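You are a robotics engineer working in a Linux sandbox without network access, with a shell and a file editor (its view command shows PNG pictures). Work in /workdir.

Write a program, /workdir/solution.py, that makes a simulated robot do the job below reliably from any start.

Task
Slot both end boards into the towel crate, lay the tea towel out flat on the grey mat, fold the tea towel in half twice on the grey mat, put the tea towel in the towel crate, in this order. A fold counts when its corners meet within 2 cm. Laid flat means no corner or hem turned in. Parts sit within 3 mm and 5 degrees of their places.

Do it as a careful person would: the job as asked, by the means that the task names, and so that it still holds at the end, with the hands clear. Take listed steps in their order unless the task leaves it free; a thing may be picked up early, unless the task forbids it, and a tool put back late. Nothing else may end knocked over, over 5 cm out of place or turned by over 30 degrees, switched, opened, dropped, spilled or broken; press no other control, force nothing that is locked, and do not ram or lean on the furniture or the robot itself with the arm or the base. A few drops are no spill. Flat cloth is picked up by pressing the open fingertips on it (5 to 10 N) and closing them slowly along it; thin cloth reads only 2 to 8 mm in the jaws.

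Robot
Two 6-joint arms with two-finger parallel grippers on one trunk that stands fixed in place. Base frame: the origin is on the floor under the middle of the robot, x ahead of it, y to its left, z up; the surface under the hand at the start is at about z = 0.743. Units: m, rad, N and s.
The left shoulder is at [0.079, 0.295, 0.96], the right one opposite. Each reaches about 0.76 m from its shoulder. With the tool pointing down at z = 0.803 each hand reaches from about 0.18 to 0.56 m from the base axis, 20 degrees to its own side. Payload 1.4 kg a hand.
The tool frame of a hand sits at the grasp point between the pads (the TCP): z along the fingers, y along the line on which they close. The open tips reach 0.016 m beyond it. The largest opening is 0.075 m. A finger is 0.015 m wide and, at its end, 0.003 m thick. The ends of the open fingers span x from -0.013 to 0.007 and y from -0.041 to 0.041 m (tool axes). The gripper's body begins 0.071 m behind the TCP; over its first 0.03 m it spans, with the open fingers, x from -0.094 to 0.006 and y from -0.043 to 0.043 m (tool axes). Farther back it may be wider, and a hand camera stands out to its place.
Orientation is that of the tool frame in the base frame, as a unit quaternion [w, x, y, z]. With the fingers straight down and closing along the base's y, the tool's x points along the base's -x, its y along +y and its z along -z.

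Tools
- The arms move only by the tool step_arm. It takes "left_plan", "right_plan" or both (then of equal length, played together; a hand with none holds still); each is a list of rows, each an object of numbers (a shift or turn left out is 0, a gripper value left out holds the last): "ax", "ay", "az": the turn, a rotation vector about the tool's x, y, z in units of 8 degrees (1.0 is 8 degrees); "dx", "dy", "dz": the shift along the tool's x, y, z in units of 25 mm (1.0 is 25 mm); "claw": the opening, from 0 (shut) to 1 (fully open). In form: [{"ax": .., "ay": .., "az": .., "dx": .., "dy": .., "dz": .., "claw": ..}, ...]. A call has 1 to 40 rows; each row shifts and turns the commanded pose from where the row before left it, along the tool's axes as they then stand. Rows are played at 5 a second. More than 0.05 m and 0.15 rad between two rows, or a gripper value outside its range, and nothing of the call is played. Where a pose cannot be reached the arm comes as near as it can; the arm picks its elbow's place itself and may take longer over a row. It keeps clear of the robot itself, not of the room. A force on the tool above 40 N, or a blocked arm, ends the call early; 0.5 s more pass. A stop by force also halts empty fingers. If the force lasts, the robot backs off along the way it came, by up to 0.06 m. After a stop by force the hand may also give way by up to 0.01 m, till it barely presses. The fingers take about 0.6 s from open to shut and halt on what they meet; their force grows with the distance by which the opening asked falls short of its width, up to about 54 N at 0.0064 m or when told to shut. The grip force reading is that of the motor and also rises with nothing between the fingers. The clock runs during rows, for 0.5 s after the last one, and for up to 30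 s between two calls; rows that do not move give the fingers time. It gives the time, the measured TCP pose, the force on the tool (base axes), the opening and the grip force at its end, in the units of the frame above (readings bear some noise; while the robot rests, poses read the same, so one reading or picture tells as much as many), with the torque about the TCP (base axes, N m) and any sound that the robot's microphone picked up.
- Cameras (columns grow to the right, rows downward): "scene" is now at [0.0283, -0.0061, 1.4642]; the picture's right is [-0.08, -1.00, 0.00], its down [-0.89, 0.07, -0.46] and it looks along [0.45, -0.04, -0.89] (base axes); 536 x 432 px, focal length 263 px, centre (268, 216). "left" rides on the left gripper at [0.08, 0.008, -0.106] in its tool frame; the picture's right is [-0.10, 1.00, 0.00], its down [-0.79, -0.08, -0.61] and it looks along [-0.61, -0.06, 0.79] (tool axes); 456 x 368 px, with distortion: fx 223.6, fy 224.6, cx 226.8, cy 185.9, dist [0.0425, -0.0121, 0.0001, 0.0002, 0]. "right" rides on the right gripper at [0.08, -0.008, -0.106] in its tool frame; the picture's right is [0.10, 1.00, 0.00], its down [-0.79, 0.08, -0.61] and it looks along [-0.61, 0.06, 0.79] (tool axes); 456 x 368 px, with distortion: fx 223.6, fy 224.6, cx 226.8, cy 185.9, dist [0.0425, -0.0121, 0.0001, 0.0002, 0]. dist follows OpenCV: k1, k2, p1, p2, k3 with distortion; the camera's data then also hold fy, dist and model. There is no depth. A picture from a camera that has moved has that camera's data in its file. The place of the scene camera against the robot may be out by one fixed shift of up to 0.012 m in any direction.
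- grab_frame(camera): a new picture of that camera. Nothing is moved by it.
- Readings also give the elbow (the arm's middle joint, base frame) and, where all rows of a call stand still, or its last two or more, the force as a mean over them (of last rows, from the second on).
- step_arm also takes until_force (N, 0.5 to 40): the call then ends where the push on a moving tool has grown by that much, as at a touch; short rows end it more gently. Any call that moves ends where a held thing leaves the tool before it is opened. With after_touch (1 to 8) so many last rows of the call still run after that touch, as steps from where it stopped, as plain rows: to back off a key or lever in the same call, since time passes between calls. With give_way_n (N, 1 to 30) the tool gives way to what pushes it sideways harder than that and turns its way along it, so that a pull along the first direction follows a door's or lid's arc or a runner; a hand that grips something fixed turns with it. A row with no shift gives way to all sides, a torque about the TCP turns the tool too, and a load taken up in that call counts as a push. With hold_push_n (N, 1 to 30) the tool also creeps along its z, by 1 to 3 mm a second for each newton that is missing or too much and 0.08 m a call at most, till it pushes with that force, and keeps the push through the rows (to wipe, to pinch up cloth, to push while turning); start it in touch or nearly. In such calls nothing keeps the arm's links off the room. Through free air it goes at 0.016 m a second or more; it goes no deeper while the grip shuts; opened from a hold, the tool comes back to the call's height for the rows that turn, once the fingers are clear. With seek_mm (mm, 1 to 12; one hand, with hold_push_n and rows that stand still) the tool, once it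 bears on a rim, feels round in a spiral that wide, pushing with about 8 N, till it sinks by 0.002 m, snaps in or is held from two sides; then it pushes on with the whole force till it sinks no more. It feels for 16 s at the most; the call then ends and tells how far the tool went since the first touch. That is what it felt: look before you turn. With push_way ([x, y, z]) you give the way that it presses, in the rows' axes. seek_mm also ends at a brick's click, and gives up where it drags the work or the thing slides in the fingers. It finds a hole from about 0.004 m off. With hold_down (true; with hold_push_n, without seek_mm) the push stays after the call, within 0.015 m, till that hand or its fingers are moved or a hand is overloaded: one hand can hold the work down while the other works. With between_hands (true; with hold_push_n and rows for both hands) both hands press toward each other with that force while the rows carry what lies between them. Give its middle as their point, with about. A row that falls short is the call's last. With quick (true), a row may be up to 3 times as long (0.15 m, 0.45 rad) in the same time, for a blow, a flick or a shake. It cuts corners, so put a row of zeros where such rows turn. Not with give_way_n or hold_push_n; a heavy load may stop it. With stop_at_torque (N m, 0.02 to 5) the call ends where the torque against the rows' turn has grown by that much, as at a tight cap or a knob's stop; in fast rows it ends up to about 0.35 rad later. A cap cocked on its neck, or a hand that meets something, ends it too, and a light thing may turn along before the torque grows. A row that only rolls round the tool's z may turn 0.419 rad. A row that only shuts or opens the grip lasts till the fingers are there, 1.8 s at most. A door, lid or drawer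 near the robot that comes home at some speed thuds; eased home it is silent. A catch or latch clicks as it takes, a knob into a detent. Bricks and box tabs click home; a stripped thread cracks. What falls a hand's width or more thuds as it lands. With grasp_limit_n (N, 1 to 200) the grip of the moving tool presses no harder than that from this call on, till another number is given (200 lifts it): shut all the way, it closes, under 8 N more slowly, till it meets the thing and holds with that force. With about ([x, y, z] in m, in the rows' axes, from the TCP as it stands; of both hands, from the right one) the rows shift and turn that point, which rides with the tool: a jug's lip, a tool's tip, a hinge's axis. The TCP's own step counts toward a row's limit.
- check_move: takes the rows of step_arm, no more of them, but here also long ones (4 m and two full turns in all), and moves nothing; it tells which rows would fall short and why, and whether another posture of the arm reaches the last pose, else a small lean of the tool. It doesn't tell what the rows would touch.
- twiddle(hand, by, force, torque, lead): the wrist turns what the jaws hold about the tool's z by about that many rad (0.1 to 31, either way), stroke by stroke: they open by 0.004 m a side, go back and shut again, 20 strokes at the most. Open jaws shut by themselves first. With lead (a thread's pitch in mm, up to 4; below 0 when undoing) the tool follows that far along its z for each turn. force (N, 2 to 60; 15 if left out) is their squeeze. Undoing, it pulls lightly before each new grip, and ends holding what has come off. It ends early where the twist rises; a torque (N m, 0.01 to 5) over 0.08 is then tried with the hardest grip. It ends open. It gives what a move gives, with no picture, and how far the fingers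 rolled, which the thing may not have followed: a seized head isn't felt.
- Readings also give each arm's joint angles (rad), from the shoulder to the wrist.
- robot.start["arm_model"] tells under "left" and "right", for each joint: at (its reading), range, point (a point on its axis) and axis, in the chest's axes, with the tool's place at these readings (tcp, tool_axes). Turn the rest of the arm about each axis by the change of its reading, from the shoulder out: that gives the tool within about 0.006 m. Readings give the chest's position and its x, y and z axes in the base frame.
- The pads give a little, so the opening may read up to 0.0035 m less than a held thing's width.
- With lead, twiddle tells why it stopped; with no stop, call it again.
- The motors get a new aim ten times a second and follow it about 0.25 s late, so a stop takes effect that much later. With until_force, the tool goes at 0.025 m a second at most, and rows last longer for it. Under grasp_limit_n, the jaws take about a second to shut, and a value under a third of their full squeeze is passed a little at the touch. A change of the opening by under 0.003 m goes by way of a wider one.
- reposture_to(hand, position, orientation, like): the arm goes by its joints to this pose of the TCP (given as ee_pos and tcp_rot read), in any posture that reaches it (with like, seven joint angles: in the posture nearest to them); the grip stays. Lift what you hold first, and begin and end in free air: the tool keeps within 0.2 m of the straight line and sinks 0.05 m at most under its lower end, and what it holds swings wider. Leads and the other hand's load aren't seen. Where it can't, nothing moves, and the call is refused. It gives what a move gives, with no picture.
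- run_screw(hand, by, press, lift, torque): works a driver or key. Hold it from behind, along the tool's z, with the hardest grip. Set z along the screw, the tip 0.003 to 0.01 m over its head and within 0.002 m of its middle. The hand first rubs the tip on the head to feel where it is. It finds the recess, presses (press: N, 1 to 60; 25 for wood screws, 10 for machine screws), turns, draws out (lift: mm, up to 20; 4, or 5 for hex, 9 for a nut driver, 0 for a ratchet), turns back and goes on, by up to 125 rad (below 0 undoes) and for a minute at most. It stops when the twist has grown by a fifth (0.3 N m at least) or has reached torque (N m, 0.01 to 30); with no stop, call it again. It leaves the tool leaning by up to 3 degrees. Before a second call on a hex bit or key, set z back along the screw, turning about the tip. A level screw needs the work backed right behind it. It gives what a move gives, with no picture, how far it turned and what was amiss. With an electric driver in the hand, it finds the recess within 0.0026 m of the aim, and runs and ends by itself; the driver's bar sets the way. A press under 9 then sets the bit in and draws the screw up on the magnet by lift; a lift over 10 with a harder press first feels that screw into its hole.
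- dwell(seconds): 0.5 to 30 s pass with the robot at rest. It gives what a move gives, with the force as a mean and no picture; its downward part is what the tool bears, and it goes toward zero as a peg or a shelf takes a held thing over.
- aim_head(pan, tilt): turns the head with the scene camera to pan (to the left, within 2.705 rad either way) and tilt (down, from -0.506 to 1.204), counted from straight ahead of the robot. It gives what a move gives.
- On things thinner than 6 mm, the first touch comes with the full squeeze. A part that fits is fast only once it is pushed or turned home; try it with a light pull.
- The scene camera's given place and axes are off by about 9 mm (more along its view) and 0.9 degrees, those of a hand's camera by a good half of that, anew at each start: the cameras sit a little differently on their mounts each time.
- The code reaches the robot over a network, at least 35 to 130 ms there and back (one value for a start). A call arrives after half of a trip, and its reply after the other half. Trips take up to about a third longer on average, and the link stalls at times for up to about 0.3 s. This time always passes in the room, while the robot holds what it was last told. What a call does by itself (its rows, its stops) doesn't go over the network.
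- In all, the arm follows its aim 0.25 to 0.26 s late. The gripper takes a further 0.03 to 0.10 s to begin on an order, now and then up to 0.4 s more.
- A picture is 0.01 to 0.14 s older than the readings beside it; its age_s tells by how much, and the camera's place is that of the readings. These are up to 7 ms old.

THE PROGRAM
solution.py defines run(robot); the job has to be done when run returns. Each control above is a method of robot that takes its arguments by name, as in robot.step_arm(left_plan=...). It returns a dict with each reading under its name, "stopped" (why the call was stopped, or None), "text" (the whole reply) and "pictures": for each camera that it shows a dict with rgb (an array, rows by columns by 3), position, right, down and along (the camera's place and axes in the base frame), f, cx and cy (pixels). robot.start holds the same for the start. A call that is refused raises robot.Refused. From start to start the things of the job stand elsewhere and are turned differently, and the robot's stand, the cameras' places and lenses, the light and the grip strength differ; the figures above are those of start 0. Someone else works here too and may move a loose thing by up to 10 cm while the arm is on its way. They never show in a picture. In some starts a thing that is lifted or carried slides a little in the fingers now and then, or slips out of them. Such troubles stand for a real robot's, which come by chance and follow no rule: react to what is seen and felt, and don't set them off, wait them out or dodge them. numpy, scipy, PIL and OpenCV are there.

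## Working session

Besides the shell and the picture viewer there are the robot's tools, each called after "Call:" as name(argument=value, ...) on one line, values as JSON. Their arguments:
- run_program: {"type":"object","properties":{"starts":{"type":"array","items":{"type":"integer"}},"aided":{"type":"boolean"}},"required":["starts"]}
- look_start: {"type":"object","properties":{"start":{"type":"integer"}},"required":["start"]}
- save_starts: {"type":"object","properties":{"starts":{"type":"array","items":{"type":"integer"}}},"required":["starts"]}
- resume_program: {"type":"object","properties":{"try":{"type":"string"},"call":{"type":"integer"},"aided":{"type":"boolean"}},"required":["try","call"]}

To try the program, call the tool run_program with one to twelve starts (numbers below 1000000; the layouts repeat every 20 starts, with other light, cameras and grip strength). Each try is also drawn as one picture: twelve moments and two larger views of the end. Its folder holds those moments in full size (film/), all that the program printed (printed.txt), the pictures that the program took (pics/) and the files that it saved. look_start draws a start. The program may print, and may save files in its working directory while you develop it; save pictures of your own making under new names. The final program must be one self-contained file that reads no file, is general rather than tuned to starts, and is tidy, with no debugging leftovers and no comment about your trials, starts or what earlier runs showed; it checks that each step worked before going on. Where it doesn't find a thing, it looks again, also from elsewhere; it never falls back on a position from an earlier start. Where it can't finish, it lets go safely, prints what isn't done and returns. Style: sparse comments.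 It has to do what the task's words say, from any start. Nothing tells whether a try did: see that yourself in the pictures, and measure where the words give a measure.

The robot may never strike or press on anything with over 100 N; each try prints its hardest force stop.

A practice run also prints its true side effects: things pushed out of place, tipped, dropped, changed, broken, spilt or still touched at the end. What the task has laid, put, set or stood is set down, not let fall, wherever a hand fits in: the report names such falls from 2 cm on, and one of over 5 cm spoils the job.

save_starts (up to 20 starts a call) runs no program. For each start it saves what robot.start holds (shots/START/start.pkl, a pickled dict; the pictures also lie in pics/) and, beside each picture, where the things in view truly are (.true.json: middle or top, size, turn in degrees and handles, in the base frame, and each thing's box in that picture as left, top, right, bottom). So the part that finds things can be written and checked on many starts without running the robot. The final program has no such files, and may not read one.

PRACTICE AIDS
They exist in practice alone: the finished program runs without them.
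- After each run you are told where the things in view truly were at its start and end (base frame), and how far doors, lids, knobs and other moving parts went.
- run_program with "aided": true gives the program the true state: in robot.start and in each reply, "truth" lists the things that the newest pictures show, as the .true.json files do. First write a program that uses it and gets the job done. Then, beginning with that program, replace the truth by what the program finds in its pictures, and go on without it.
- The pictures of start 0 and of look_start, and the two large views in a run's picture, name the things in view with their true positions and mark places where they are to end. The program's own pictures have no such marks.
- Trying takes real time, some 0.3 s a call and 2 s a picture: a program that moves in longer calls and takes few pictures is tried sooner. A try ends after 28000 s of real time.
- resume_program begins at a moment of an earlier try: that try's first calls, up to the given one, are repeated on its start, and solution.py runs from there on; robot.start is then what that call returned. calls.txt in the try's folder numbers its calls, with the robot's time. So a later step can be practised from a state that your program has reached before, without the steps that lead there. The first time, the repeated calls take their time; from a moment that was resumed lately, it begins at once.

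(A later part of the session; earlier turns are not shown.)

```bash
cd /workdir && cat src/e_outline.py src/g_spread.py src/h_fold.py
```

```text
# ---------------------------------------------------------------- seeing the towel

CLOTH_Z = MAT_Z + 0.002
STRIPE = 0.0375


class Corner:
    """A corner of the towel's outline, with the way along its middle into the cloth."""

    def __init__(self, point, inward, quality):
        self.point, self.inward, self.quality = point, inward, quality


class Outline:
    """The towel in a chart: its area, its rim and those corners at which two hems meet."""

    def __init__(self, chart):
        self.chart, rgb = chart, chart.rgb
        red = reddish(rgb) & chart.seen
        warmth = rgb[..., 0] / (rgb[..., 2] + 1)
        light = ((rgb[..., 0] > 145) & (warmth > 0.87) | (rgb[..., 0] > 70) & (warmth > 1.02)) & ~wooden(rgb)
        mask = (red | light) & chart.seen & morph(red, cv2.MORPH_DILATE, 0.034 / chart.step)
        mask = ndimage.binary_fill_holes(morph(mask, cv2.MORPH_CLOSE, 0.005 / chart.step))
        labels, count = ndimage.label(morph(mask, cv2.MORPH_OPEN, 1))
        stripes = ndimage.sum(red, labels, np.arange(count + 1)) * chart.step ** 2
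        self.mask = (labels > 0) & (stripes > max(1e-4, 0.05 * stripes[1:].max(initial=0)))[labels]
        self.points = chart.points[self.mask]
        self.area = len(self.points) * chart.step ** 2
        self.clear = ~morph(np.pad(~chart.seen[1:-1, 1:-1], 1, constant_values=True), cv2.MORPH_DILATE, 3)
        self.loops = [loop[:, 0, ::-1] for loop in cv2.findContours(self.mask.astype(np.uint8), cv2.RETR_EXTERNAL, cv2.CHAIN_APPROX_NONE)[0]]
        self.rim = chart.point(np.concatenate([np.zeros((0, 2)), *(loop[self.clear[tuple(loop.T)]] for loop in self.loops)]))
        self.redness = np.log((rgb[..., 0] + 4) / (rgb[..., 1] + 4))
        self.corners = [corner for loop in self.loops for corner in self.corners_of(loop)]

    def weave(self, point, radius):
        """The direction of the stripes round a point, times four, as a complex number that is 1 long where they agree."""
        offsets = (self.points - point)[:, :2]
        near = np.linalg.norm(offsets, axis=1) < radius
        if near.sum() < 20:
            return 0j
        redness = self.redness[self.mask][near]
        angles = np.linspace(0, np.pi, 24, endpoint=False)
        waves = np.exp(2j * np.pi / STRIPE * offsets[near] @ np.array([np.cos(angles), np.sin(angles)]))
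        power = np.abs((redness - redness.mean()) @ waves) ** 4 + 1e-12
        return power @ np.exp(4j * angles) / power.sum()

    def edge(self, point, inward, reach=0.04):
        """The rim near a point, as met by one who comes along inward."""
        offsets = self.points - point
        near = (np.abs(offsets @ np.cross(UP, inward)) < 0.012) & (np.abs(offsets @ inward) < reach)
        if not near.any():
            raise Failed("the towel is no longer where it was seen")
        return Corner(point + inward * (offsets[near] @ inward).min(), inward, 0.0)

    def corners_of(self, loop):
        points = ndimage.gaussian_filter1d(self.chart.point(loop), 1.0, axis=0, mode="wrap")
        run = np.r_[0, np.cumsum(np.linalg.norm(np.diff(points, axis=0), axis=1))]
        even = np.searchsorted(run, np.arange(0, run[-1], 0.002))
        points, clear = points[even], self.clear[tuple(loop[even].T)]
        if len(points) < 60:
            return
        ahead, behind = np.roll(points, -12, 0) - points, points - np.roll(points, 12, 0)
        bend = -np.arctan2(np.cross(behind, ahead)[:, 2], (behind * ahead).sum(1)) * np.sign(cv2.contourArea(np.float32(loop[:, ::-1]), True))
        for index in np.nonzero((bend > 0.9) & (bend == ndimage.maximum_filter1d(bend, 21, mode="wrap")))[0]:
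            if not clear[np.arange(index - 14, index + 15) % len(points)].all():
                continue
            sides = [(index + way * np.arange(4, 22)) % len(points) for way in (1, -1)]
            sides = [points[side[clear[side]]] for side in sides]
            ways = [np.linalg.svd(side - side.mean(0))[2][0] for side in sides]
            ways = [way * np.sign(way @ (side[-1] - side[0])) for way, side in zip(ways, sides)]
            if abs(ways[0] @ ways[1]) > 0.5:
                continue
            along = np.linalg.lstsq(np.c_[ways[0], -ways[1]], sides[1].mean(0) - sides[0].mean(0), rcond=None)[0][0]
            tip, inward = sides[0].mean(0) + along * ways[0], unit(ways[0] + ways[1])
            weave = self.weave(tip + 0.035 * inward, 0.048)
            twist = abs(np.angle(-weave * np.exp(-4j * heading(inward)))) / 4
            faults = np.array([ways[0] @ ways[1] / 0.35, twist / 0.2, norm(tip - points[index]) / 0.012, max(0.45 - abs(weave), 0) / 0.3])
            quality = float(np.exp(-faults @ faults))
            if quality > 0.1:
                yield Corner(tip, inward, quality)


class Sheet:
    """An outline taken as a rectangle: its corners in turn, the first two on a long side."""

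    def __init__(self, outline):
        self.outline, self.centre, self.corners = outline, outline.points.mean(0), []
        box = cv2.boxPoints(cv2.minAreaRect(np.float32(outline.points[:, :2])))
        box = np.roll(box, int(norm(box[1] - box[0]) < norm(box[2] - box[1])), 0)
        for before, point, after in zip(np.roll(box, 1, 0), box, np.roll(box, -1, 0)):
            inward = at(unit(unit(before - point) + unit(after - point)), 0)
            outmost = Corner(outline.points[(outline.points @ inward).argmin()], inward, 0.0)
            found = [corner for corner in outline.corners if corner.inward @ inward > 0.8 and norm(corner.point - outmost.point) < 0.04]
            self.corners.append(max([outmost, *found], key=lambda corner: corner.quality))
        self.sides = list(zip(self.corners, self.corners[1:] + self.corners[:1]))
        self.lengths = np.array([norm(a.point - b.point) for a, b in self.sides]).reshape(2, 2)
        self.share = outline.area / TOWEL.prod()
        self.square = min(corner.quality for corner in self.corners)


# ---------------------------------------------------------------- laying the towel out

SKEW = -0.2


def corner_holds(corner, width, along=None):
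    """Holds that pinch a corner along either hem or between them, the cheaper the nearer to a given way."""
    holds = []
    for side in (-1, 0, 1):
        inward = level(heading(corner.inward) + side * np.pi / 4)
        aside = level(heading(corner.inward) - side * np.pi / 4) * (V['inset'] if side else 0.003)
        cost = 0.0 if along is None else 5 * (1 - inward @ along)
        holds.append(Hold(corner.point + inward * (V['margin'] + width) + aside, inward, width, corner, cost))
    return holds


def rough_holds(outline, rim_point):
    """Wide holds just inside a point of the rim, or on a corner there."""
    near = outline.points[np.linalg.norm(outline.points - rim_point, axis=1) < 0.06]
    mark = Corner(rim_point, unit(near.mean(0) - rim_point), 0.0)
    ways = [level(heading(mark.inward) + turned) for turned in np.arange(-2, 2) * np.pi / 4]
    holds = [Hold(rim_point + (0.024 + 0.01 * way @ mark.inward) * mark.inward + 0.03 * way, way, 0.06, mark, 1.3 - 0.3 * way @ mark.inward)
             for way in ways]
    for corner in outline.corners:
        if corner.quality > 0.4 and norm(corner.point - rim_point) < 0.04:
            holds += corner_holds(corner, V['width'])
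    return holds


class Spreader:
    """Opens the towel by hanging it from ever better holds and drawing it over the mat."""

    def __init__(self, hands):
        self.hands, self.world, self.body = hands, hands.world, hands.body
        self.middle = self.world.frames["mat"][:3, 3] + (0, 0.005, 0)
        self.chance = np.random.default_rng(0)

    def take_anywhere(self, outline):
        centre = outline.points.mean(0)
        best = None, np.inf
        for angle in np.arange(8) * np.pi / 4:
            point = outline.rim[(outline.rim @ level(angle)).argmax()]
            hand = HANDS[int(point[1] < 0)]
            holds, cost = self.hands.choose({hand: rough_holds(outline, point)})
            cost += 3 * abs(norm((point - self.body.arms[hand].base)[:2]) - 0.4) - 10 * norm(point - centre) + self.chance.random()
            best = min(best, (holds, cost), key=lambda option: option[1])
        if best[0] is None:
            raise Failed("the towel is out of reach")
        self.hands.pinch(best[0])
        return next(iter(best[0]))

    def take_outmost(self, hand, outline, points, angle):
        """Pinches the towel at that of these points which lies farthest toward a heading, or near it."""
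        for turned in (0, 0.5, -0.5, 1, -1):
            holds, _ = self.hands.choose({hand: rough_holds(outline, points[(points @ level(angle + turned)).argmax()])})
            if holds:
                return self.hands.pinch(holds)
            points = outline.rim
        raise Failed("the towel is out of reach")

    def trail(self, hand):
        """Hangs the towel from one hand and draws it over the mat; the other hand takes the corner that trails."""
        hands, side, y = self.hands, SIDE[hand], self.middle[1]
        start = hands.tip(hand)
        hands.carry({hand: [at(start, max(start[2], 0.9)), (0.46, start[1], 1.13), (0.5, y + side * 0.1, 1.23), (0.5, y - side * 0.03, 1.2)]},
                    {hand: downward(-side * 0.7)}, 0.22)
        hands.carry({hand: [(0.5, y - side * 0.03, 1.14), (0.46, y + side * 0.12, 1.02), (0.42, y + side * 0.27, 0.92),
                            (0.41, y + side * 0.38, 0.9)]}, {hand: downward()}, 0.15)
        for _ in range(3):
            outline, tip = hands.outline(), hands.tip(hand)
            tail = outline.rim[(outline.rim[:, 1] * side).argmin()]
            short = side * (y - tail[1])
            if short < 0.0 or abs(tip[1]) > 0.5:
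                break
            hands.carry({hand: [tip + (0, side * (short + 0.04), 0)]}, {hand: downward()}, 0.12)
        self.take_outmost(OTHER[hand], outline, outline.rim, -side * np.pi / 2)

    def hang(self):
        """Lifts the towel between both hands and draws it taut; returns its span."""
        hands, body = self.hands, self.body
        half = max(hands.span() / 2 - 0.003, 0.08)
        hands.swing({hand: np.array([0.46, self.middle[1] + SIDE[hand] * half, 1.1]) for hand in HANDS}, dict.fromkeys(HANDS, downward()))
        span = hands.tauten()
        if V['shake'] and span > 0.28:
            dev_look(self.world, 'unshaken')
            steps = ([(0, 0.07, 0), (0, 0.07, 0), (0, 0.005, 0), (0, 0.005, 0)] * 3 if V['shake'] == 1
                     else [(0, 0.04, 0), *[(0.06, 0.04, 0.03), (0, 0.04, 0), (-0.06, 0.04, -0.03)] * 3, (0, 0.04, 0), (0, 0.04, 0)]) + [(0, 0, 0)] * 2
            body.step({hand: [(hands.eased(hand, shifted(body.aim(hand), (x, -SIDE[hand] * y, z))), None) for x, y, z in steps] for hand in HANDS}, quick=True)
            span = hands.tauten()
            dev_look(self.world, 'shaken')
        return span

    def drape(self, x, y):
        """Lays the towel that hangs from both hands over the mat, so that they end at x."""
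        half = min(self.hands.span(), 0.46) / 2
        goals = {hand: Hold((x, y + SIDE[hand] * half), level(0), 0) for hand in HANDS}
        for goal in goals.values():
            goal.rotation = downward()
        toward = x < self.middle[0]
        self.hands.lay(goals, laying(level(np.pi * toward), TOWEL[1] - 0.02, 0.08 if toward else x - 0.51))

    def take_neighbour(self, hand):
        """Lets go, and pinches the corner at the end of the long hem that runs from the other hand."""
        hands = self.hands
        released, held = (at(hands.tip(which), CLOTH_Z) for which in (hand, OTHER[hand]))
        hands.let_go([hand])
        self.body.park([hand])
        outline = hands.outline()
        corners = [corner.point for corner in outline.corners
                   if corner.quality > 0.3 and corner.point[0] > released[0] + 0.1 and norm(corner.point - held) > 0.31]
        note('neighbours', [(mm(c.point), round(c.quality, 2), round(norm(c.point - held), 2)) for c in outline.corners])
        self.take_outmost(hand, outline, np.array(corners) if corners else outline.rim, 0.46 * SIDE[hand])

    def open_up(self, outline):
        """From any heap to a towel that lies about open."""
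        hands, hand = self.hands, self.take_anywhere(outline)
        for _ in range(4):
            self.trail(hand)
            if self.hang() > 0.36:
                self.drape(0.3, self.middle[1] + 0.03)
                self.take_neighbour(hand)
                if 0.3 < self.hang() < TOWEL[0]:
                    self.drape(0.59, self.middle[1])
                    hands.let_go(HANDS)
                    return
                hand = OTHER[hand]
            self.body.jaws({hand: OPENING})
            self.body.park([hand])
            hand = OTHER[hand]
        raise Failed("the towel does not come open")

    def hem_holds(self, sheet, hem):
        """The best holds of both hands on the ends of a hem, and their cost."""
        options = []
        for left, right in (hem, hem[::-1]):
            along = unit(right.point - left.point)
            ends = {"left": (left, unit(along + V['kind'] * 9 * left.inward)), "right": (right, unit(-along + V['kind'] * 9 * right.inward))}
            if along[1] < 0.3:
                options.append(self.hands.choose({hand: corner_holds(corner, V['width'], way) if corner.quality > 0.2
                                                  else rough_holds(sheet.outline, corner.point) for hand, (corner, way) in ends.items()}))
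        return min(options, key=lambda option: option[1])

    def relay(self, sheet):
        """Takes a long hem by its corners and lays the towel down anew, the same face up."""
        hands, options = self.hands, []
        for hem in sheet.sides[::2]:
            holds, cost = self.hem_holds(sheet, hem)
            if holds:
                left, right = (holds[hand].mark.point for hand in HANDS)
                toward = np.cross(left - right, UP) @ (sheet.centre - left) > 0
                options.append((0.3 * cost - min(corner.quality for corner in hem) - 0.4 * toward + 0.3 * self.chance.random(), toward, holds))
        if not options:
            return self.open_up(sheet.outline)
        _, toward, holds = min(options, key=lambda option: option[0])
        note('relay', toward)
        hands.pinch(holds)
        way = level(SKEW + np.pi * toward)
        goals = conveying(holds, self.middle + ((-0.015, 0, 0) if toward else (-0.025, 0.014, 0)) + way * TOWEL[1] / 2, np.pi / 2 + SKEW)
        if min(hold.mark.quality for hold in holds.values()) > 0.5:
            slack = TOWEL[0] - norm(holds["left"].mark.point - holds["right"].mark.point)
            for hand, goal in goals.items():
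                goal.point += SIDE[hand] * np.clip(slack, 0, 0.04) / 2 * level(np.pi / 2 + SKEW)
        goals = hands.choose({hand: [goal] for hand, goal in goals.items()})[0] or goals
        hands.lay(goals, laying(way, TOWEL[1] - 0.01, 0.14 if toward else 0.05))
        hands.unpinch(goals)

    def smooth(self, sheet):
        """Strokes the corners of an open towel out to where they belong."""
        hands = self.hands
        points = np.array([corner.point for corner in sheet.corners])
        along, across = unit(points[1] + points[2] - points[0] - points[3]), unit(points[2] + points[3] - points[0] - points[1])
        along = unit(along - 0.3 * across * (along @ across))
        across = unit(across - along * (along @ across))
        places = points.mean(0) + np.array([(-1, -1), (1, -1), (1, 1), (-1, 1)]) * (TOWEL / 2 + 0.004) @ [along, across]
        for hem in ((0, 1), (2, 3)):
            ends = dict(zip(HANDS, sorted(hem, key=lambda number: -points[number, 1])))
            shifts = {hand: places[number] - points[number] for hand, number in ends.items()}
            corners = {hand: sheet.corners[number] for hand, number in ends.items()}
            holds, _ = hands.choose({hand: [Hold(corner.point + 0.022 * corner.inward, level(heading(corner.inward) + turned), 0.004, corner, even=True)
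                                            for turned in np.arange(4) * np.pi / 4] for hand, corner in corners.items()})
            note('smooth', {h: mm(s[:2]) for h, s in shifts.items()}, bool(holds))
            if holds and max(map(norm, shifts.values())) > 0.01:
                hands.stroke(holds, shifts)

    def put_down(self):
        """Lays whatever is held on the mat and lets go."""
        hands = self.hands
        held = [hand for hand in HANDS if hands.holds(hand)]
        if len(held) == 1 and hands.tip(held[0])[2] > 0.8:
            hand = held[0]
            self.body.park([OTHER[hand]])
            line = np.linspace((0.45, self.middle[1] - SIDE[hand] * 0.05, 1.05), (0.36, self.middle[1] + SIDE[hand] * 0.17, 0.77), 4)
            hands.carry({hand: line}, {hand: downward()})
        elif held and hands.tip(held[0])[2] > 0.8:
            self.drape(0.32, self.middle[1])
        if held:
            hands.let_go(held)


# ---------------------------------------------------------------- folding and stowing

def middle_of(sheet, side, shift=np.zeros(3)):
    a, b = (corner.point for corner in side)
    inward = np.cross(UP, unit(b - a))
    return sheet.outline.edge((a + b) / 2 + shift, inward * np.sign(inward @ (sheet.centre - a)))


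def pleats(mark):
    return [Hold(mark.point + 0.014 * mark.inward, level(heading(mark.inward) + np.pi / 2 + turned), V['crease'], mark, 2 * turned ** 2, even=True)
            for turned in (-0.3, 0, 0.3)]


class Folder:
    """Folds by lifting the towel along the line of the crease, so that its halves hang together, and laying it down."""

    def __init__(self, hands):
        self.hands, self.world, self.body = hands, hands.world, hands.body

    def goals(self, holds, middle, across, span=None):
        goals = conveying(holds, middle, across)
        for hand, goal in goals.items():
            if span:
                goal.point = at(middle + SIDE[hand] * span / 2 * level(across), MAT_Z)
                goal.rotation = downward(heading(goal.inward) + goal.sides[0] * np.pi / 2, V['splay'], heading(goal.inward))
        return goals

    def plan(self, sheet, holds_at, layouts, depth, span=None):
        """The cheapest holds on the middles of the long sides, with one of the layouts (middle, heading, way, cost) of the crease."""
        hands, plans = self.hands, []
        for order, side in itertools.product((1, -1), repeat=2):
            ends = dict(zip(HANDS, sheet.sides[::2][::order]))
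            now = heading(middle_of(sheet, ends["left"]).point - middle_of(sheet, ends["right"]).point)
            holds, cost = hands.choose({hand: holds_at(end, level(now + side * np.pi / 2)) for hand, end in ends.items()})
            for middle, way, extra in layouts if holds else ():
                across = heading(way) - side * np.pi / 2
                if abs(wrap(across - now)) < 1.7 and np.sin(across) > 0.1:
                    strain = hands.strain(self.goals(holds, middle, across, span), laying(way, depth))
                    plans.append((cost + strain + extra + 0.1 * abs(wrap(across - now)), holds, middle, across, way))
        cost, *plan = min(plans, key=lambda plan: plan[0], default=(np.inf,))
        if not np.isfinite(cost):
            raise Failed("the towel is out of reach")
        note('lay cost', cost, round(np.degrees(heading(plan[3]))), mm(plan[1]), {h: round(np.degrees(v.rotation[2, 0])) for h, v in plan[0].items()})
        return plan

    def scoop_cost(self, point, inward, hands=HANDS):
        return min((hold.cost for hand in hands for hold in self.hands.posed(hand, [Scoop(Corner(point, inward, 0))])), default=9)

    def fold(self, sheet):
        """Folds the open towel; returns the way from its middle to the crease."""
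        hands, depth, layouts = self.hands, (TOWEL[0] - V['crease']) / 2, []
        for slant, ahead in itertools.product((0.9, 1.05, 1.2), (-0.01, 0.01, 0.03)):
            centre, way = self.world.frames["mat"][:3, 3] + (ahead, 0.06, 0), -level(slant)
            layouts.append((centre + way * (depth - TOWEL[0] / 4), way, self.scoop_cost(centre - way * TOWEL[0] / 4, way)))
        holds, middle, across, way = self.plan(sheet, lambda side, _: pleats(middle_of(sheet, side)), layouts, depth)
        hands.pinch(holds)
        goals = self.goals(holds, middle, across)
        hands.rise(HANDS, 0.025)
        hands.lay(goals, laying(way, depth))
        hands.leave_crease(goals, way, V['sweep'])
        return way

    def fold_again(self, sheet, crease):
        """Folds the doubled towel across its crease; returns the way from its middle to where that crease then lies."""
        hands, depth, layouts = self.hands, TOWEL[1] / 2, []

        def holds_at(side, ahead):
            mark = middle_of(sheet, side, -V['lead'] * ahead)
            return [Scoop(mark) if mark.inward @ crease > 0 else Nip(mark)]

        for slant, side in itertools.product(np.linspace(-0.6, 0.6, 5), (-1, 1)):
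            centre, way = self.world.frames["mat"][:3, 3] + (-0.05, 0.03, 0), side * level(slant)
            end = level(slant + np.pi / 2) * np.sign(crease[1])
            layouts.append((centre + way * depth / 2, way, self.scoop_cost(centre + end * TOWEL[0] / 4, -end, ["right"])))
        holds, middle, across, way = self.plan(sheet, holds_at, layouts, depth, 0.19)
        first, second = sorted(HANDS, key=lambda hand: isinstance(holds[hand], Scoop))
        hands.pinch({first: holds[first]})
        self.body.move(first, holds[first].pose(0, 0.003))
        hands.scoop(second, holds[second])
        self.body.follow(hands.paths([{hand: tips_at(hold.mark.point + hold.inward * 0.02 + UP * 0.025, hold.tilted(0.5 if hand == second else 0.9))
                                       for hand, hold in holds.items()}]), 0.08)
        goals = self.goals(holds, middle, across, hands.tauten(0.007) + V['held'])
        self.body.look('left'), self.body.look('right')
        note('leading x', {h: round(float(g.rotation[:, 0] @ way), 1) for h, g in goals.items()})
        hands.lay(goals, laying(way, depth), True)
        hands.slip_off(goals)
        return level(across) * np.sign(crease[1])

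    def stow(self, sheet, side):
        hands, crate = self.hands, self.world.frames["crate"]
        holds = hands.chosen({"right": [Scoop(middle_of(sheet, side))]})
        hands.scoop("right", holds["right"])
        hold, depth = holds["right"], TOWEL[0] / 2 - 0.02
        way = -crate[:3, 0] * np.sign(crate[0, 0])
        goal = Hold((0, 0), -way, hold.width)
        goal.point, goal.rotation = at(crate[:3, 3] + way * 0.105, TABLE_Z + PLANK), downward(heading(way) + np.pi / 2)
        hands.swing({"right": hold.point + UP * (depth + 0.11) + hold.inward * depth / 3}, {"right": hold.rotation}, 0.12)
        dev_look(self.world, 'lifted')
        hands.swing({"right": at(crate[:3, 3], MAT_Z + depth + 0.11)}, {"right": goal.rotation}, 0.15)
        stops = [(0.32, depth + 0.09), (0.31, depth + 0.02), (0.24, depth), (0.13, 0.1), (0.02, 0.03), (0, 0.02)]
        line = [UP * rise - way * back for back, rise in stops] if V['over'] else laying(way, depth, 0.04)
        hands.lay({"right": goal}, line)
        hands.leave_crease({"right": goal}, way, 0)
```

```bash
cd /workdir && cat src/d_world.py src/z_dev.py
```

```text
# ---------------------------------------------------------------- the things of the job

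TABLE_Z, MAT_Z = 0.74, 0.743
MAT = 0.49
TABLE = np.array([1.2, 0.7])
CRATE = np.array([0.358, 0.252, 0.06])
PLANK = 0.008
SLOT_X = 0.165
BOARD = np.array([0.234, 0.008, 0.066])
BOARDS = ("first board", "second board")
REST = np.array([0.14, 0.08, 0.02])
TOWEL = np.array([0.45, 0.30])
BALL = np.array([unit(way) for way in itertools.product((-1, 0, 1), repeat=3)])


def furniture():
    boxes = [Box("table", "table", (0, 0, -0.001), (*TABLE, 0.002)),
             Box("mat", "mat", (0, 0, 0.0015), (MAT, MAT, 0.003)),
             Box("crate", "wood", (0, 0, PLANK / 2), (*CRATE[:2], PLANK)),
             Box("rest", "wood", (0, 0, REST[2] / 2), REST),
             *(Box(part, "board", (0, 0, 0), BOARD) for part in BOARDS)]
    for side in (-1, 1):
        boxes.append(Box("crate", "wood", (0, side * (CRATE[1] - PLANK) / 2, CRATE[2] / 2), (CRATE[0], PLANK, CRATE[2])))
        for x in (-SLOT_X - 0.0088, -SLOT_X + 0.0088, SLOT_X - 0.0088, SLOT_X + 0.0088):
            centre = (x, side * (CRATE[1] / 2 - 1.5 * PLANK), (CRATE[2] + PLANK) / 2)
            boxes.append(Box("crate", "wood", centre, (0.0075, PLANK, CRATE[2] - PLANK), fine=True))
    return boxes


def finger_ends(width):
    return np.array([[0.007, side * (width / 2 + 0.0015), 0.0135] for side in (-1, 1)])


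def hand_outline(width):
    """Points along the outer edges of the fingers, the gripper's body and the camera, in the tool frame."""
    tip, half = (0, 0.003, TIP), np.array([0, width / 2, 0])
    lines = [np.linspace(half + tip + np.array([x, 0, 0]), half + root, 12)
             for x, root in ((0.007, (0, 0.032, -0.056)), (-0.008, (-0.08, 0.012, -0.056)), (0, (-0.04, 0.03, -0.056)))]
    lines += [np.linspace((-0.094, 0, -0.071), (-0.094, 0.045, -0.071), 5), np.linspace((0.1, 0.022, -0.09), (0.115, 0.022, -0.115), 4)]
    points = np.vstack(lines)
    return np.vstack([points, points * (1, -1, 1)])


def gripper_mask(view, mount, width):
    """Where the hand's own fingers and body show in its camera."""
    mask = np.zeros(view.rgb.shape[:2], np.uint8)
    shapes = [[(x, y, z) for x, z in ((-0.004, -0.055), (-0.07, -0.055), (-0.02, -0.14)) for y in (-0.07, 0.07)]]
    for side in (-1, 1):
        outline = [(0.006, 0, TIP), (0.006, 0.004, TIP), (-0.013, 0, TIP), (-0.001, 0.019, -0.02), (-0.004, 0.032, -0.056),
                   (-0.004, 0, -0.056), (-0.08, 0, -0.056)]
        shapes.append([(x, side * (width / 2 + y), z) for x, y, z in outline])
    for shape in shapes:
        cv2.fillConvexPoly(mask, cv2.convexHull(np.int32(view.project(np.array(shape), mount).round())), 1)
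    return cv2.dilate(mask, np.ones((3, 3)))


def find_fingertips(views, mount, width):
    """Pixels of both fingertips: the fingers are what stays dark in all pictures of a hand's camera."""
    brightest = np.max([view.smooth.max(2) for view in views], axis=0)
    tips = []
    for column, row in np.int32(views[0].project(finger_ends(width), mount)):
        window = brightest[row - 40:row + 60, column - 45:column + 45]
        finger, ground = np.percentile(window[-20:], 15), np.percentile(window[15:50], 25)
        fine = cv2.resize(window, None, fx=4, fy=4, interpolation=cv2.INTER_LINEAR)
        labels, count = ndimage.label(fine < (finger + ground) / 2)
        if count == 0 or ground < finger + 25:
            return None
        rows, columns = np.nonzero(labels == np.bincount(labels[-80:].ravel(), minlength=2)[1:].argmax() + 1)
        end = rows < rows.min() + 12
        tips.append((np.array([columns[end].mean(), rows.min()]) + 0.5) / 4 - 0.5 + (column - 45, row - 40))
    return np.array(tips)


def largest(mask):
    labels, count = ndimage.label(mask)
    return labels == np.bincount(labels.ravel())[1:].argmax() + 1 if count else np.zeros(mask.shape, bool)


def disc(radius):
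    return cv2.getStructuringElement(cv2.MORPH_ELLIPSE, (2 * int(radius) + 1,) * 2)


def morph(mask, operation, radius):
    return cv2.morphologyEx(mask.astype(np.uint8), operation, disc(radius)) > 0


def hull(mask):
    return cv2.fillConvexPoly(np.zeros(mask.shape, np.uint8), cv2.convexHull(cv2.findNonZero(mask.astype(np.uint8))), 1) > 0


def wooden(rgb):
    return (rgb[..., 1] > 1.25 * rgb[..., 2]) & (rgb[..., 0] > 50)


def reddish(rgb):
    return (rgb[..., 0] > 1.17 * rgb[..., 1] + 5) & (rgb[..., 1] < 1.17 * rgb[..., 2])


class Chart:
    """A picture redrawn as seen from straight above; rows run along x and columns along y."""

    def __init__(self, view, z, centre, size, step):
        self.z, self.step = z, step
        self.origin = np.asarray(centre)[:2] - np.asarray(size) / 2
        cells = np.stack(np.indices(np.int32(np.broadcast_to(size, 2) / step)), -1)
        self.points = self.point(cells)
        self.pixels = view.project(self.points).clip(-9, 9999)
        self.rgb = sample(view.smooth, self.pixels)
        self.seen = sample(view.hidden, self.pixels, cv2.BORDER_CONSTANT, 1) == 0

    def point(self, cells):
        xy = self.origin + self.step * np.asarray(cells, float)
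        return np.concatenate([xy, np.full_like(xy[..., :1], self.z)], -1)

    def cell(self, points):
        return (np.asarray(points)[..., :2] - self.origin) / self.step

    def frame(self, mask, area, spread=1.8):
        """The frame of the rectangle round a region of about that area, its x along the longer side."""
        if not 1 / spread < mask.sum() * self.step ** 2 / area < spread:
            return None
        corners = cv2.boxPoints(cv2.minAreaRect(np.float32(self.points[mask][:, :2])))
        side = max(np.diff(corners[:3], axis=0), key=norm)
        return pose(at(corners.mean(0), TABLE_Z), turn(UP * wrap(heading(side), np.pi)))


class World:
    """Where the things are, and pictures whose cameras have been placed against them."""

    SLIDING = np.array([1, 1, 0, 0, 0, 4.0])

    def __init__(self, body):
        self.body = body
        self.boxes = furniture()
        self.frames = {}
        self.head = np.eye(4)
        self.mount = {}

    def refine(self, view, loose, reaches, sway=np.zeros((6, 6)), fixed=(), mount=np.eye(4)):
        """Fits loose parts (with the spread of each freedom) and the camera (with the root of its covariance)."""
        carrier = view.pose @ inverse(mount)

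        def arrange(values):
            frames = dict(self.frames)
            for part, by in zip(loose, values[6:].reshape(-1, 6)):
                by = by * loose[part]
                frames[part] = frames[part] @ pose(by[:3], turn(by[3:]))
            return frames, nudged(carrier, sway @ values[:6]) @ mount

        boxes = [box for box in self.boxes if box.part in self.frames]
        values, doubt, matches = align(view, boxes, arrange, 6 + 6 * len(loose), (*loose, *fixed), reaches)
        return Fit(*arrange(values), sway @ values[:6], sway @ doubt[:6, :6] @ sway.T, matches)

    def survey(self):
        """Finds the table, the mat and the crate, and sets the scene camera right against them."""
        self.body.park()
        for pan, tilt in ((0.0, 1.1), (-0.2, 1.0), (0.2, 1.0), (0.0, 1.2)):
            self.body.state = self.body.robot.aim_head(pan=pan, tilt=tilt)
            if self.find_furniture(self.body.look("scene")):
                return
        raise Failed("the mat and the crate are not to be seen")

    def find_furniture(self, view):
        rgb = Chart(view, TABLE_Z, (0.55, 0), (0.9, 1.6), 0.004).rgb + 4
        blueness = np.log(rgb[..., 2] / rgb[..., 0])
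        blue = largest(morph((blueness > np.percentile(blueness, 90) - 0.14) & (rgb[..., 2] > 100), cv2.MORPH_OPEN, 1))
        if not blue.any():
            return False
        view.smooth *= np.float32(COLOURS["table"] / np.median(rgb[blue] - 4, axis=0))
        chart = Chart(view, TABLE_Z, (0.55, 0), (0.9, 1.6), 0.004)
        table = hull(blue)
        dark = largest(morph(table & (chart.rgb.max(2) < 135) & ~wooden(chart.rgb), cv2.MORPH_OPEN, 2))
        found = {"table": chart.frame(table, TABLE.prod()), "mat": chart.frame(dark, MAT ** 2)}
        if any(frame is None for frame in found.values()):
            return False
        self.frames.update(found)
        if not self.find_wood(view):
            return False
        loose = dict.fromkeys(("table", "mat", "crate"), 0.03 * self.SLIDING)
        fit = self.refine(view, loose, (14, 7, 3, 2), np.diag([0.008] * 3 + [0.012] * 3))
        self.frames, self.head = fit.frames, inverse(view.told) @ fit.camera
        return min(fit.share("mat"), fit.share("crate")) > 0.4

    def find_wood(self, view):
        """Roughly places the crate and the board rest: the two wooden things on the table."""
        high, low = (Chart(view, TABLE_Z + z, (0.55, 0), (0.9, 1.6), 0.004) for z in (0.035, 0.012))
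        on_table = self.within("table", low.points, TABLE / 2 + 0.008)
        crate = high.frame(largest(morph(wooden(high.rgb) & on_table, cv2.MORPH_OPEN, 4)), CRATE[:2].prod())
        if crate is None:
            return False
        self.frames["crate"] = crate
        rest = wooden(low.rgb) & self.within("table", low.points, TABLE / 2 - 0.015) & ~self.within("crate", low.points, CRATE[:2] / 2 + 0.07)
        rest = largest(morph(morph(rest, cv2.MORPH_OPEN, 1), cv2.MORPH_CLOSE, 6))
        rest = low.frame(rest, 0.7 * REST[:2].prod(), spread=2.5)
        if rest is not None:
            self.frames["rest"] = rest
        return True

    def find_crate(self, view):
        if self.find_wood(view):
            fit = self.refine(view, {"crate": 0.03 * self.SLIDING}, (10, 5, 3, 2))
            self.frames = fit.frames
            if fit.share("crate") > 0.3:
                return
        raise Failed("the crate is not to be seen")

    def cover_arms(self, view, hands):
        for hand in hands:
            for *centre, radius in self.body.arms[hand].balls(self.body.tool(hand), self.body.width(hand)):
                ring = centre + 1.1 * radius * BALL
                if apply(inverse(view.pose), ring)[:, 2].min() > 0.01:
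                    cv2.fillConvexPoly(view.hidden, cv2.convexHull(np.int32(view.project(ring).clip(-3000, 3000))), 1)

    def off_things(self, tool, width):
        """How far a hand stays from the walls of the crate and from the boards."""
        points = apply(tool, hand_outline(width))
        gaps = []
        for box in self.boxes:
            if box.part in self.frames and box.half[2] > 0.005 and not box.fine:
                beyond = np.abs(apply(inverse(self.frames[box.part]), points) - box.centre) - box.half
                gaps.append((np.linalg.norm(np.maximum(beyond, 0), axis=1) + np.minimum(beyond.max(1), 0)).min())
        return min(gaps)

    def within(self, part, points, half):
        return (np.abs(apply(inverse(self.frames[part]), points)[..., :2]) < half).all(-1)

    def balance(self, view):
        """Takes the colour cast out of a picture by the mat and the table in it."""
        pixels = np.stack(np.meshgrid(*(np.arange(2, n, 6) for n in view.rgb.shape[1::-1])), -1).reshape(-1, 2)
        pixels = pixels[view.hidden[pixels[:, 1], pixels[:, 0]] == 0]
        points = view.on_level(pixels, TABLE_Z)
        expected = np.where(self.within("mat", points, MAT / 2)[:, None], COLOURS["mat"], COLOURS["table"])
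        gains = np.log(expected / (view.smooth[pixels[:, 1], pixels[:, 0]] + 1))[self.within("table", points, TABLE / 2)]
        gain = np.zeros(3)
        for radius in (0.4, 0.2, 0.12):
            near = np.abs(gains - gain).max(1, initial=0) < radius
            if near.sum() > 30:
                gain = np.median(gains[near], axis=0)
        view.smooth *= np.float32(np.exp(gain))

    def overview(self):
        view = self.body.look("scene")
        view.pose = view.told @ self.head
        self.cover_arms(view, HANDS)
        self.balance(view)
        return view

    def peek(self, hand):
        return self.place(hand, self.body.look(hand), self.body.told(hand), self.body.width(hand), [OTHER[hand]])

    def place(self, hand, view, told, width, others=()):
        """Finds where a hand's camera was from the furniture it shows, and lets the arm learn from that."""
        drift, mount = self.body.drift[hand], self.mount[hand]
        view.pose = drift.true(told) @ mount
        view.hidden = gripper_mask(view, mount, width)
        self.cover_arms(view, others)
        self.balance(view)
        uncovered = view.hidden
        view.hidden = uncovered | morph(reddish(view.smooth), cv2.MORPH_DILATE, 14)
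        fit = self.refine(view, {"crate": 0.002 * self.SLIDING}, (22, 11, 5, 3, 2)[2 * drift.settled:],
                          np.linalg.cholesky(drift.covariance(told)), ("mat", "table"), mount)
        view.hidden = uncovered
        view.agreement = fit.share()
        if fit.count() > 50 and fit.share() > 0.45:
            drift.learn(told, fit.change, fit.doubt)
            view.pose = fit.camera
        return view

    def calibrate(self):
        """Shows each hand's camera the mat from several postures."""
        body, shots = self.body, {hand: [] for hand in HANDS}
        stances = [(0.33, 0.30, 0.97, -0.2, 0.0), (0.50, 0.27, 0.92, -1.3, 0.2), (0.42, 0.17, 0.92, 0.8, 0.0),
                   (0.36, 0.19, 0.92, -1.6, 0.1), (0.50, 0.17, 0.92, -0.2, 0.3), (0.48, 0.44, 0.92, 0.0, 0.0), (0.36, 0.44, 0.92, 0.2, 0.0)]
        for number, (x, y, z, yaw, lean) in enumerate(stances):
            body.travel({hand: body.in_reach(hand, pose((x, SIDE[hand] * y, z), downward(SIDE[hand] * yaw, lean, -0.6 * SIDE[hand])))
                         for hand in HANDS}, width=OPENING)
            for hand in HANDS:
                shots[hand].append((body.look(hand), body.told(hand), body.width(hand)))
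            if number >= 5 and all([self.find_mount(hand, shots[hand]) for hand in HANDS]):
                break
        for hand in HANDS:
            self.find_drift(hand, shots[hand])

    def find_drift(self, hand, shots):
        """Fits the pictures in turn, from other guesses for the wrist's error till they agree well."""
        body, trials = self.body, []
        for number, wrist in enumerate(itertools.product((0.0, 0.06, -0.06), repeat=2)):
            body.drift[hand] = Drift(body.arms[hand], wrist)
            first = (number + 1) % len(shots)
            trials.append((np.mean([self.place(hand, *shot).agreement for shot in shots[first:] + shots[:first]]), body.drift[hand]))
            if trials[-1][0] > 0.72:
                break
        note('drift', hand, [round(float(t[0]), 2) for t in trials])
        body.drift[hand] = max(trials, key=lambda trial: trial[0])[1]
        body.drift[hand].settled = True

    def find_mount(self, hand, shots):
        view, told, width = shots[0]
        mount = self.mount[hand] = inverse(told) @ view.told
        tips = find_fingertips([shot[0] for shot in shots], mount, width)
        if tips is None:
            return False
        spread = np.repeat([0.005, 0.008], 3)
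        fit = optimize.least_squares(
            lambda v: np.r_[(view.project(finger_ends(width), nudged(mount, v * spread)) - tips).ravel() / 0.3, v], np.zeros(6))
        if fit.cost < 20:
            self.mount[hand] = nudged(mount, fit.x * spread)
        return fit.cost < 20

import pickle as _pickle, time as _time, traceback as _tb
class _Spy:
    def __init__(s, robot):
        s.r=robot; s.start=robot.start; s.Refused=robot.Refused; s.log=[('start',{},robot.start)]; s.n=0; s.time=0; s.truth=robot.start.get('truth')
        if 'arm_model' not in s.start: s.start['arm_model']=_ARM_MODEL
    def __getattr__(s, name):
        def call(**kw):
            out=getattr(s.r,name)(**kw); s.n+=1
            s.log.append((name,kw,{k:v for k,v in out.items() if k!='text' or out['stopped'] or 'sound' in out['text'] or len(kw)>2}))
            s.time=out.get('time',s.time)
            if 'truth' in out: s.truth=out['truth']
            return out
        return call
_run=run
import builtins as _bi
_LINES=[]
def print(*a):
    _LINES.append(' '.join(str(x) for x in a))
def note(*a):
    print(f'[{SPY.n} {SPY.time:.0f}s]',*[np.round(np.asarray(x,float),4).tolist() if isinstance(x,(np.ndarray,float,np.floating)) else x for x in a])
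def run(robot):
    global SPY
    SPY=_Spy(robot); t=_time.time(); c=_time.process_time()
    try: _run(SPY)
    except Exception: print('CRASH',_tb.format_exc()[-600:])
    _pickle.dump(SPY.log,open('log.pkl','wb'))
    _pickle.dump(_CAL,open('cals.pkl','wb'))
    open('out.txt','w').write('\n'.join(_LINES)+'\n')
    for l in _LINES:
        if l.startswith(('CRASH','Not done','Done','!')): _bi.print(l)
    _bi.print('wall',round(_time.time()-t),'cpu',round(_time.process_time()-c))
def mm(a): return np.int32(np.round(np.array(a)*1000)).tolist()
def true_frame(w):
    m=w.frames['mat']; h=heading(m[:3,0]); return m@pose([0,0,0],turn(UP*(wrap(h,np.pi/2)-h)))@pose([-.445,.07,-.74])
def towel_truth(w):
    for n,kw,o in SPY.log[::-1]:
        for t in o.get('truth',[]):
            if t['name']=='tea towel': return apply(true_frame(w),t['own_corners']),t['lies_open']
    return np.zeros((4,3)),0
def seed(): return int(abs(SPY.start['pictures']['scene']['rgb'].astype(int).sum()))
_CAL={}
def _keep(name):
    f=getattr(World,name)
    def g(w,*a,**k):
        v=f(w,*a,**k)
        _CAL[SPY.n]=dict(pose=v.pose,frames=dict(w.frames),head=w.head,mount=dict(w.mount),command=dict(w.body.command),drift={h:(d.values,d.doubt) for h,d in w.body.drift.items()})
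        return v
    setattr(World,name,g)
_keep('overview'); _keep('peek')
def restore(w,c):
    A=np.array
    w.frames={k:A(v) for k,v in c['frames'].items()}; w.head=A(c['head']); w.mount={k:A(v) for k,v in c['mount'].items()}
    for h,(v,d) in c['drift'].items(): D=w.body.drift[h]; D.values=A(v); D.doubt=A(d); D.settled=True; w.body.command[h]=A(c['command'][h])
def truth_of(name):
    return [(mm(t.get('centre',t.get('top'))),t.get('yaw'),t.get('tilt')) for t in SPY.truth or [] if t['name']==name]
def nearest_corner(w,p):
    d=np.linalg.norm((towel_truth(w)[0]-p)[:,:2],axis=1); return 'c%d:%d'%(d.argmin(),1000*d.min())
def dev_look(w,t,cam='scene'):
    w.overview() if cam=='scene' else w.peek(cam) if cam else None
    c,o=towel_truth(w); note(t,mm(c),o)
```

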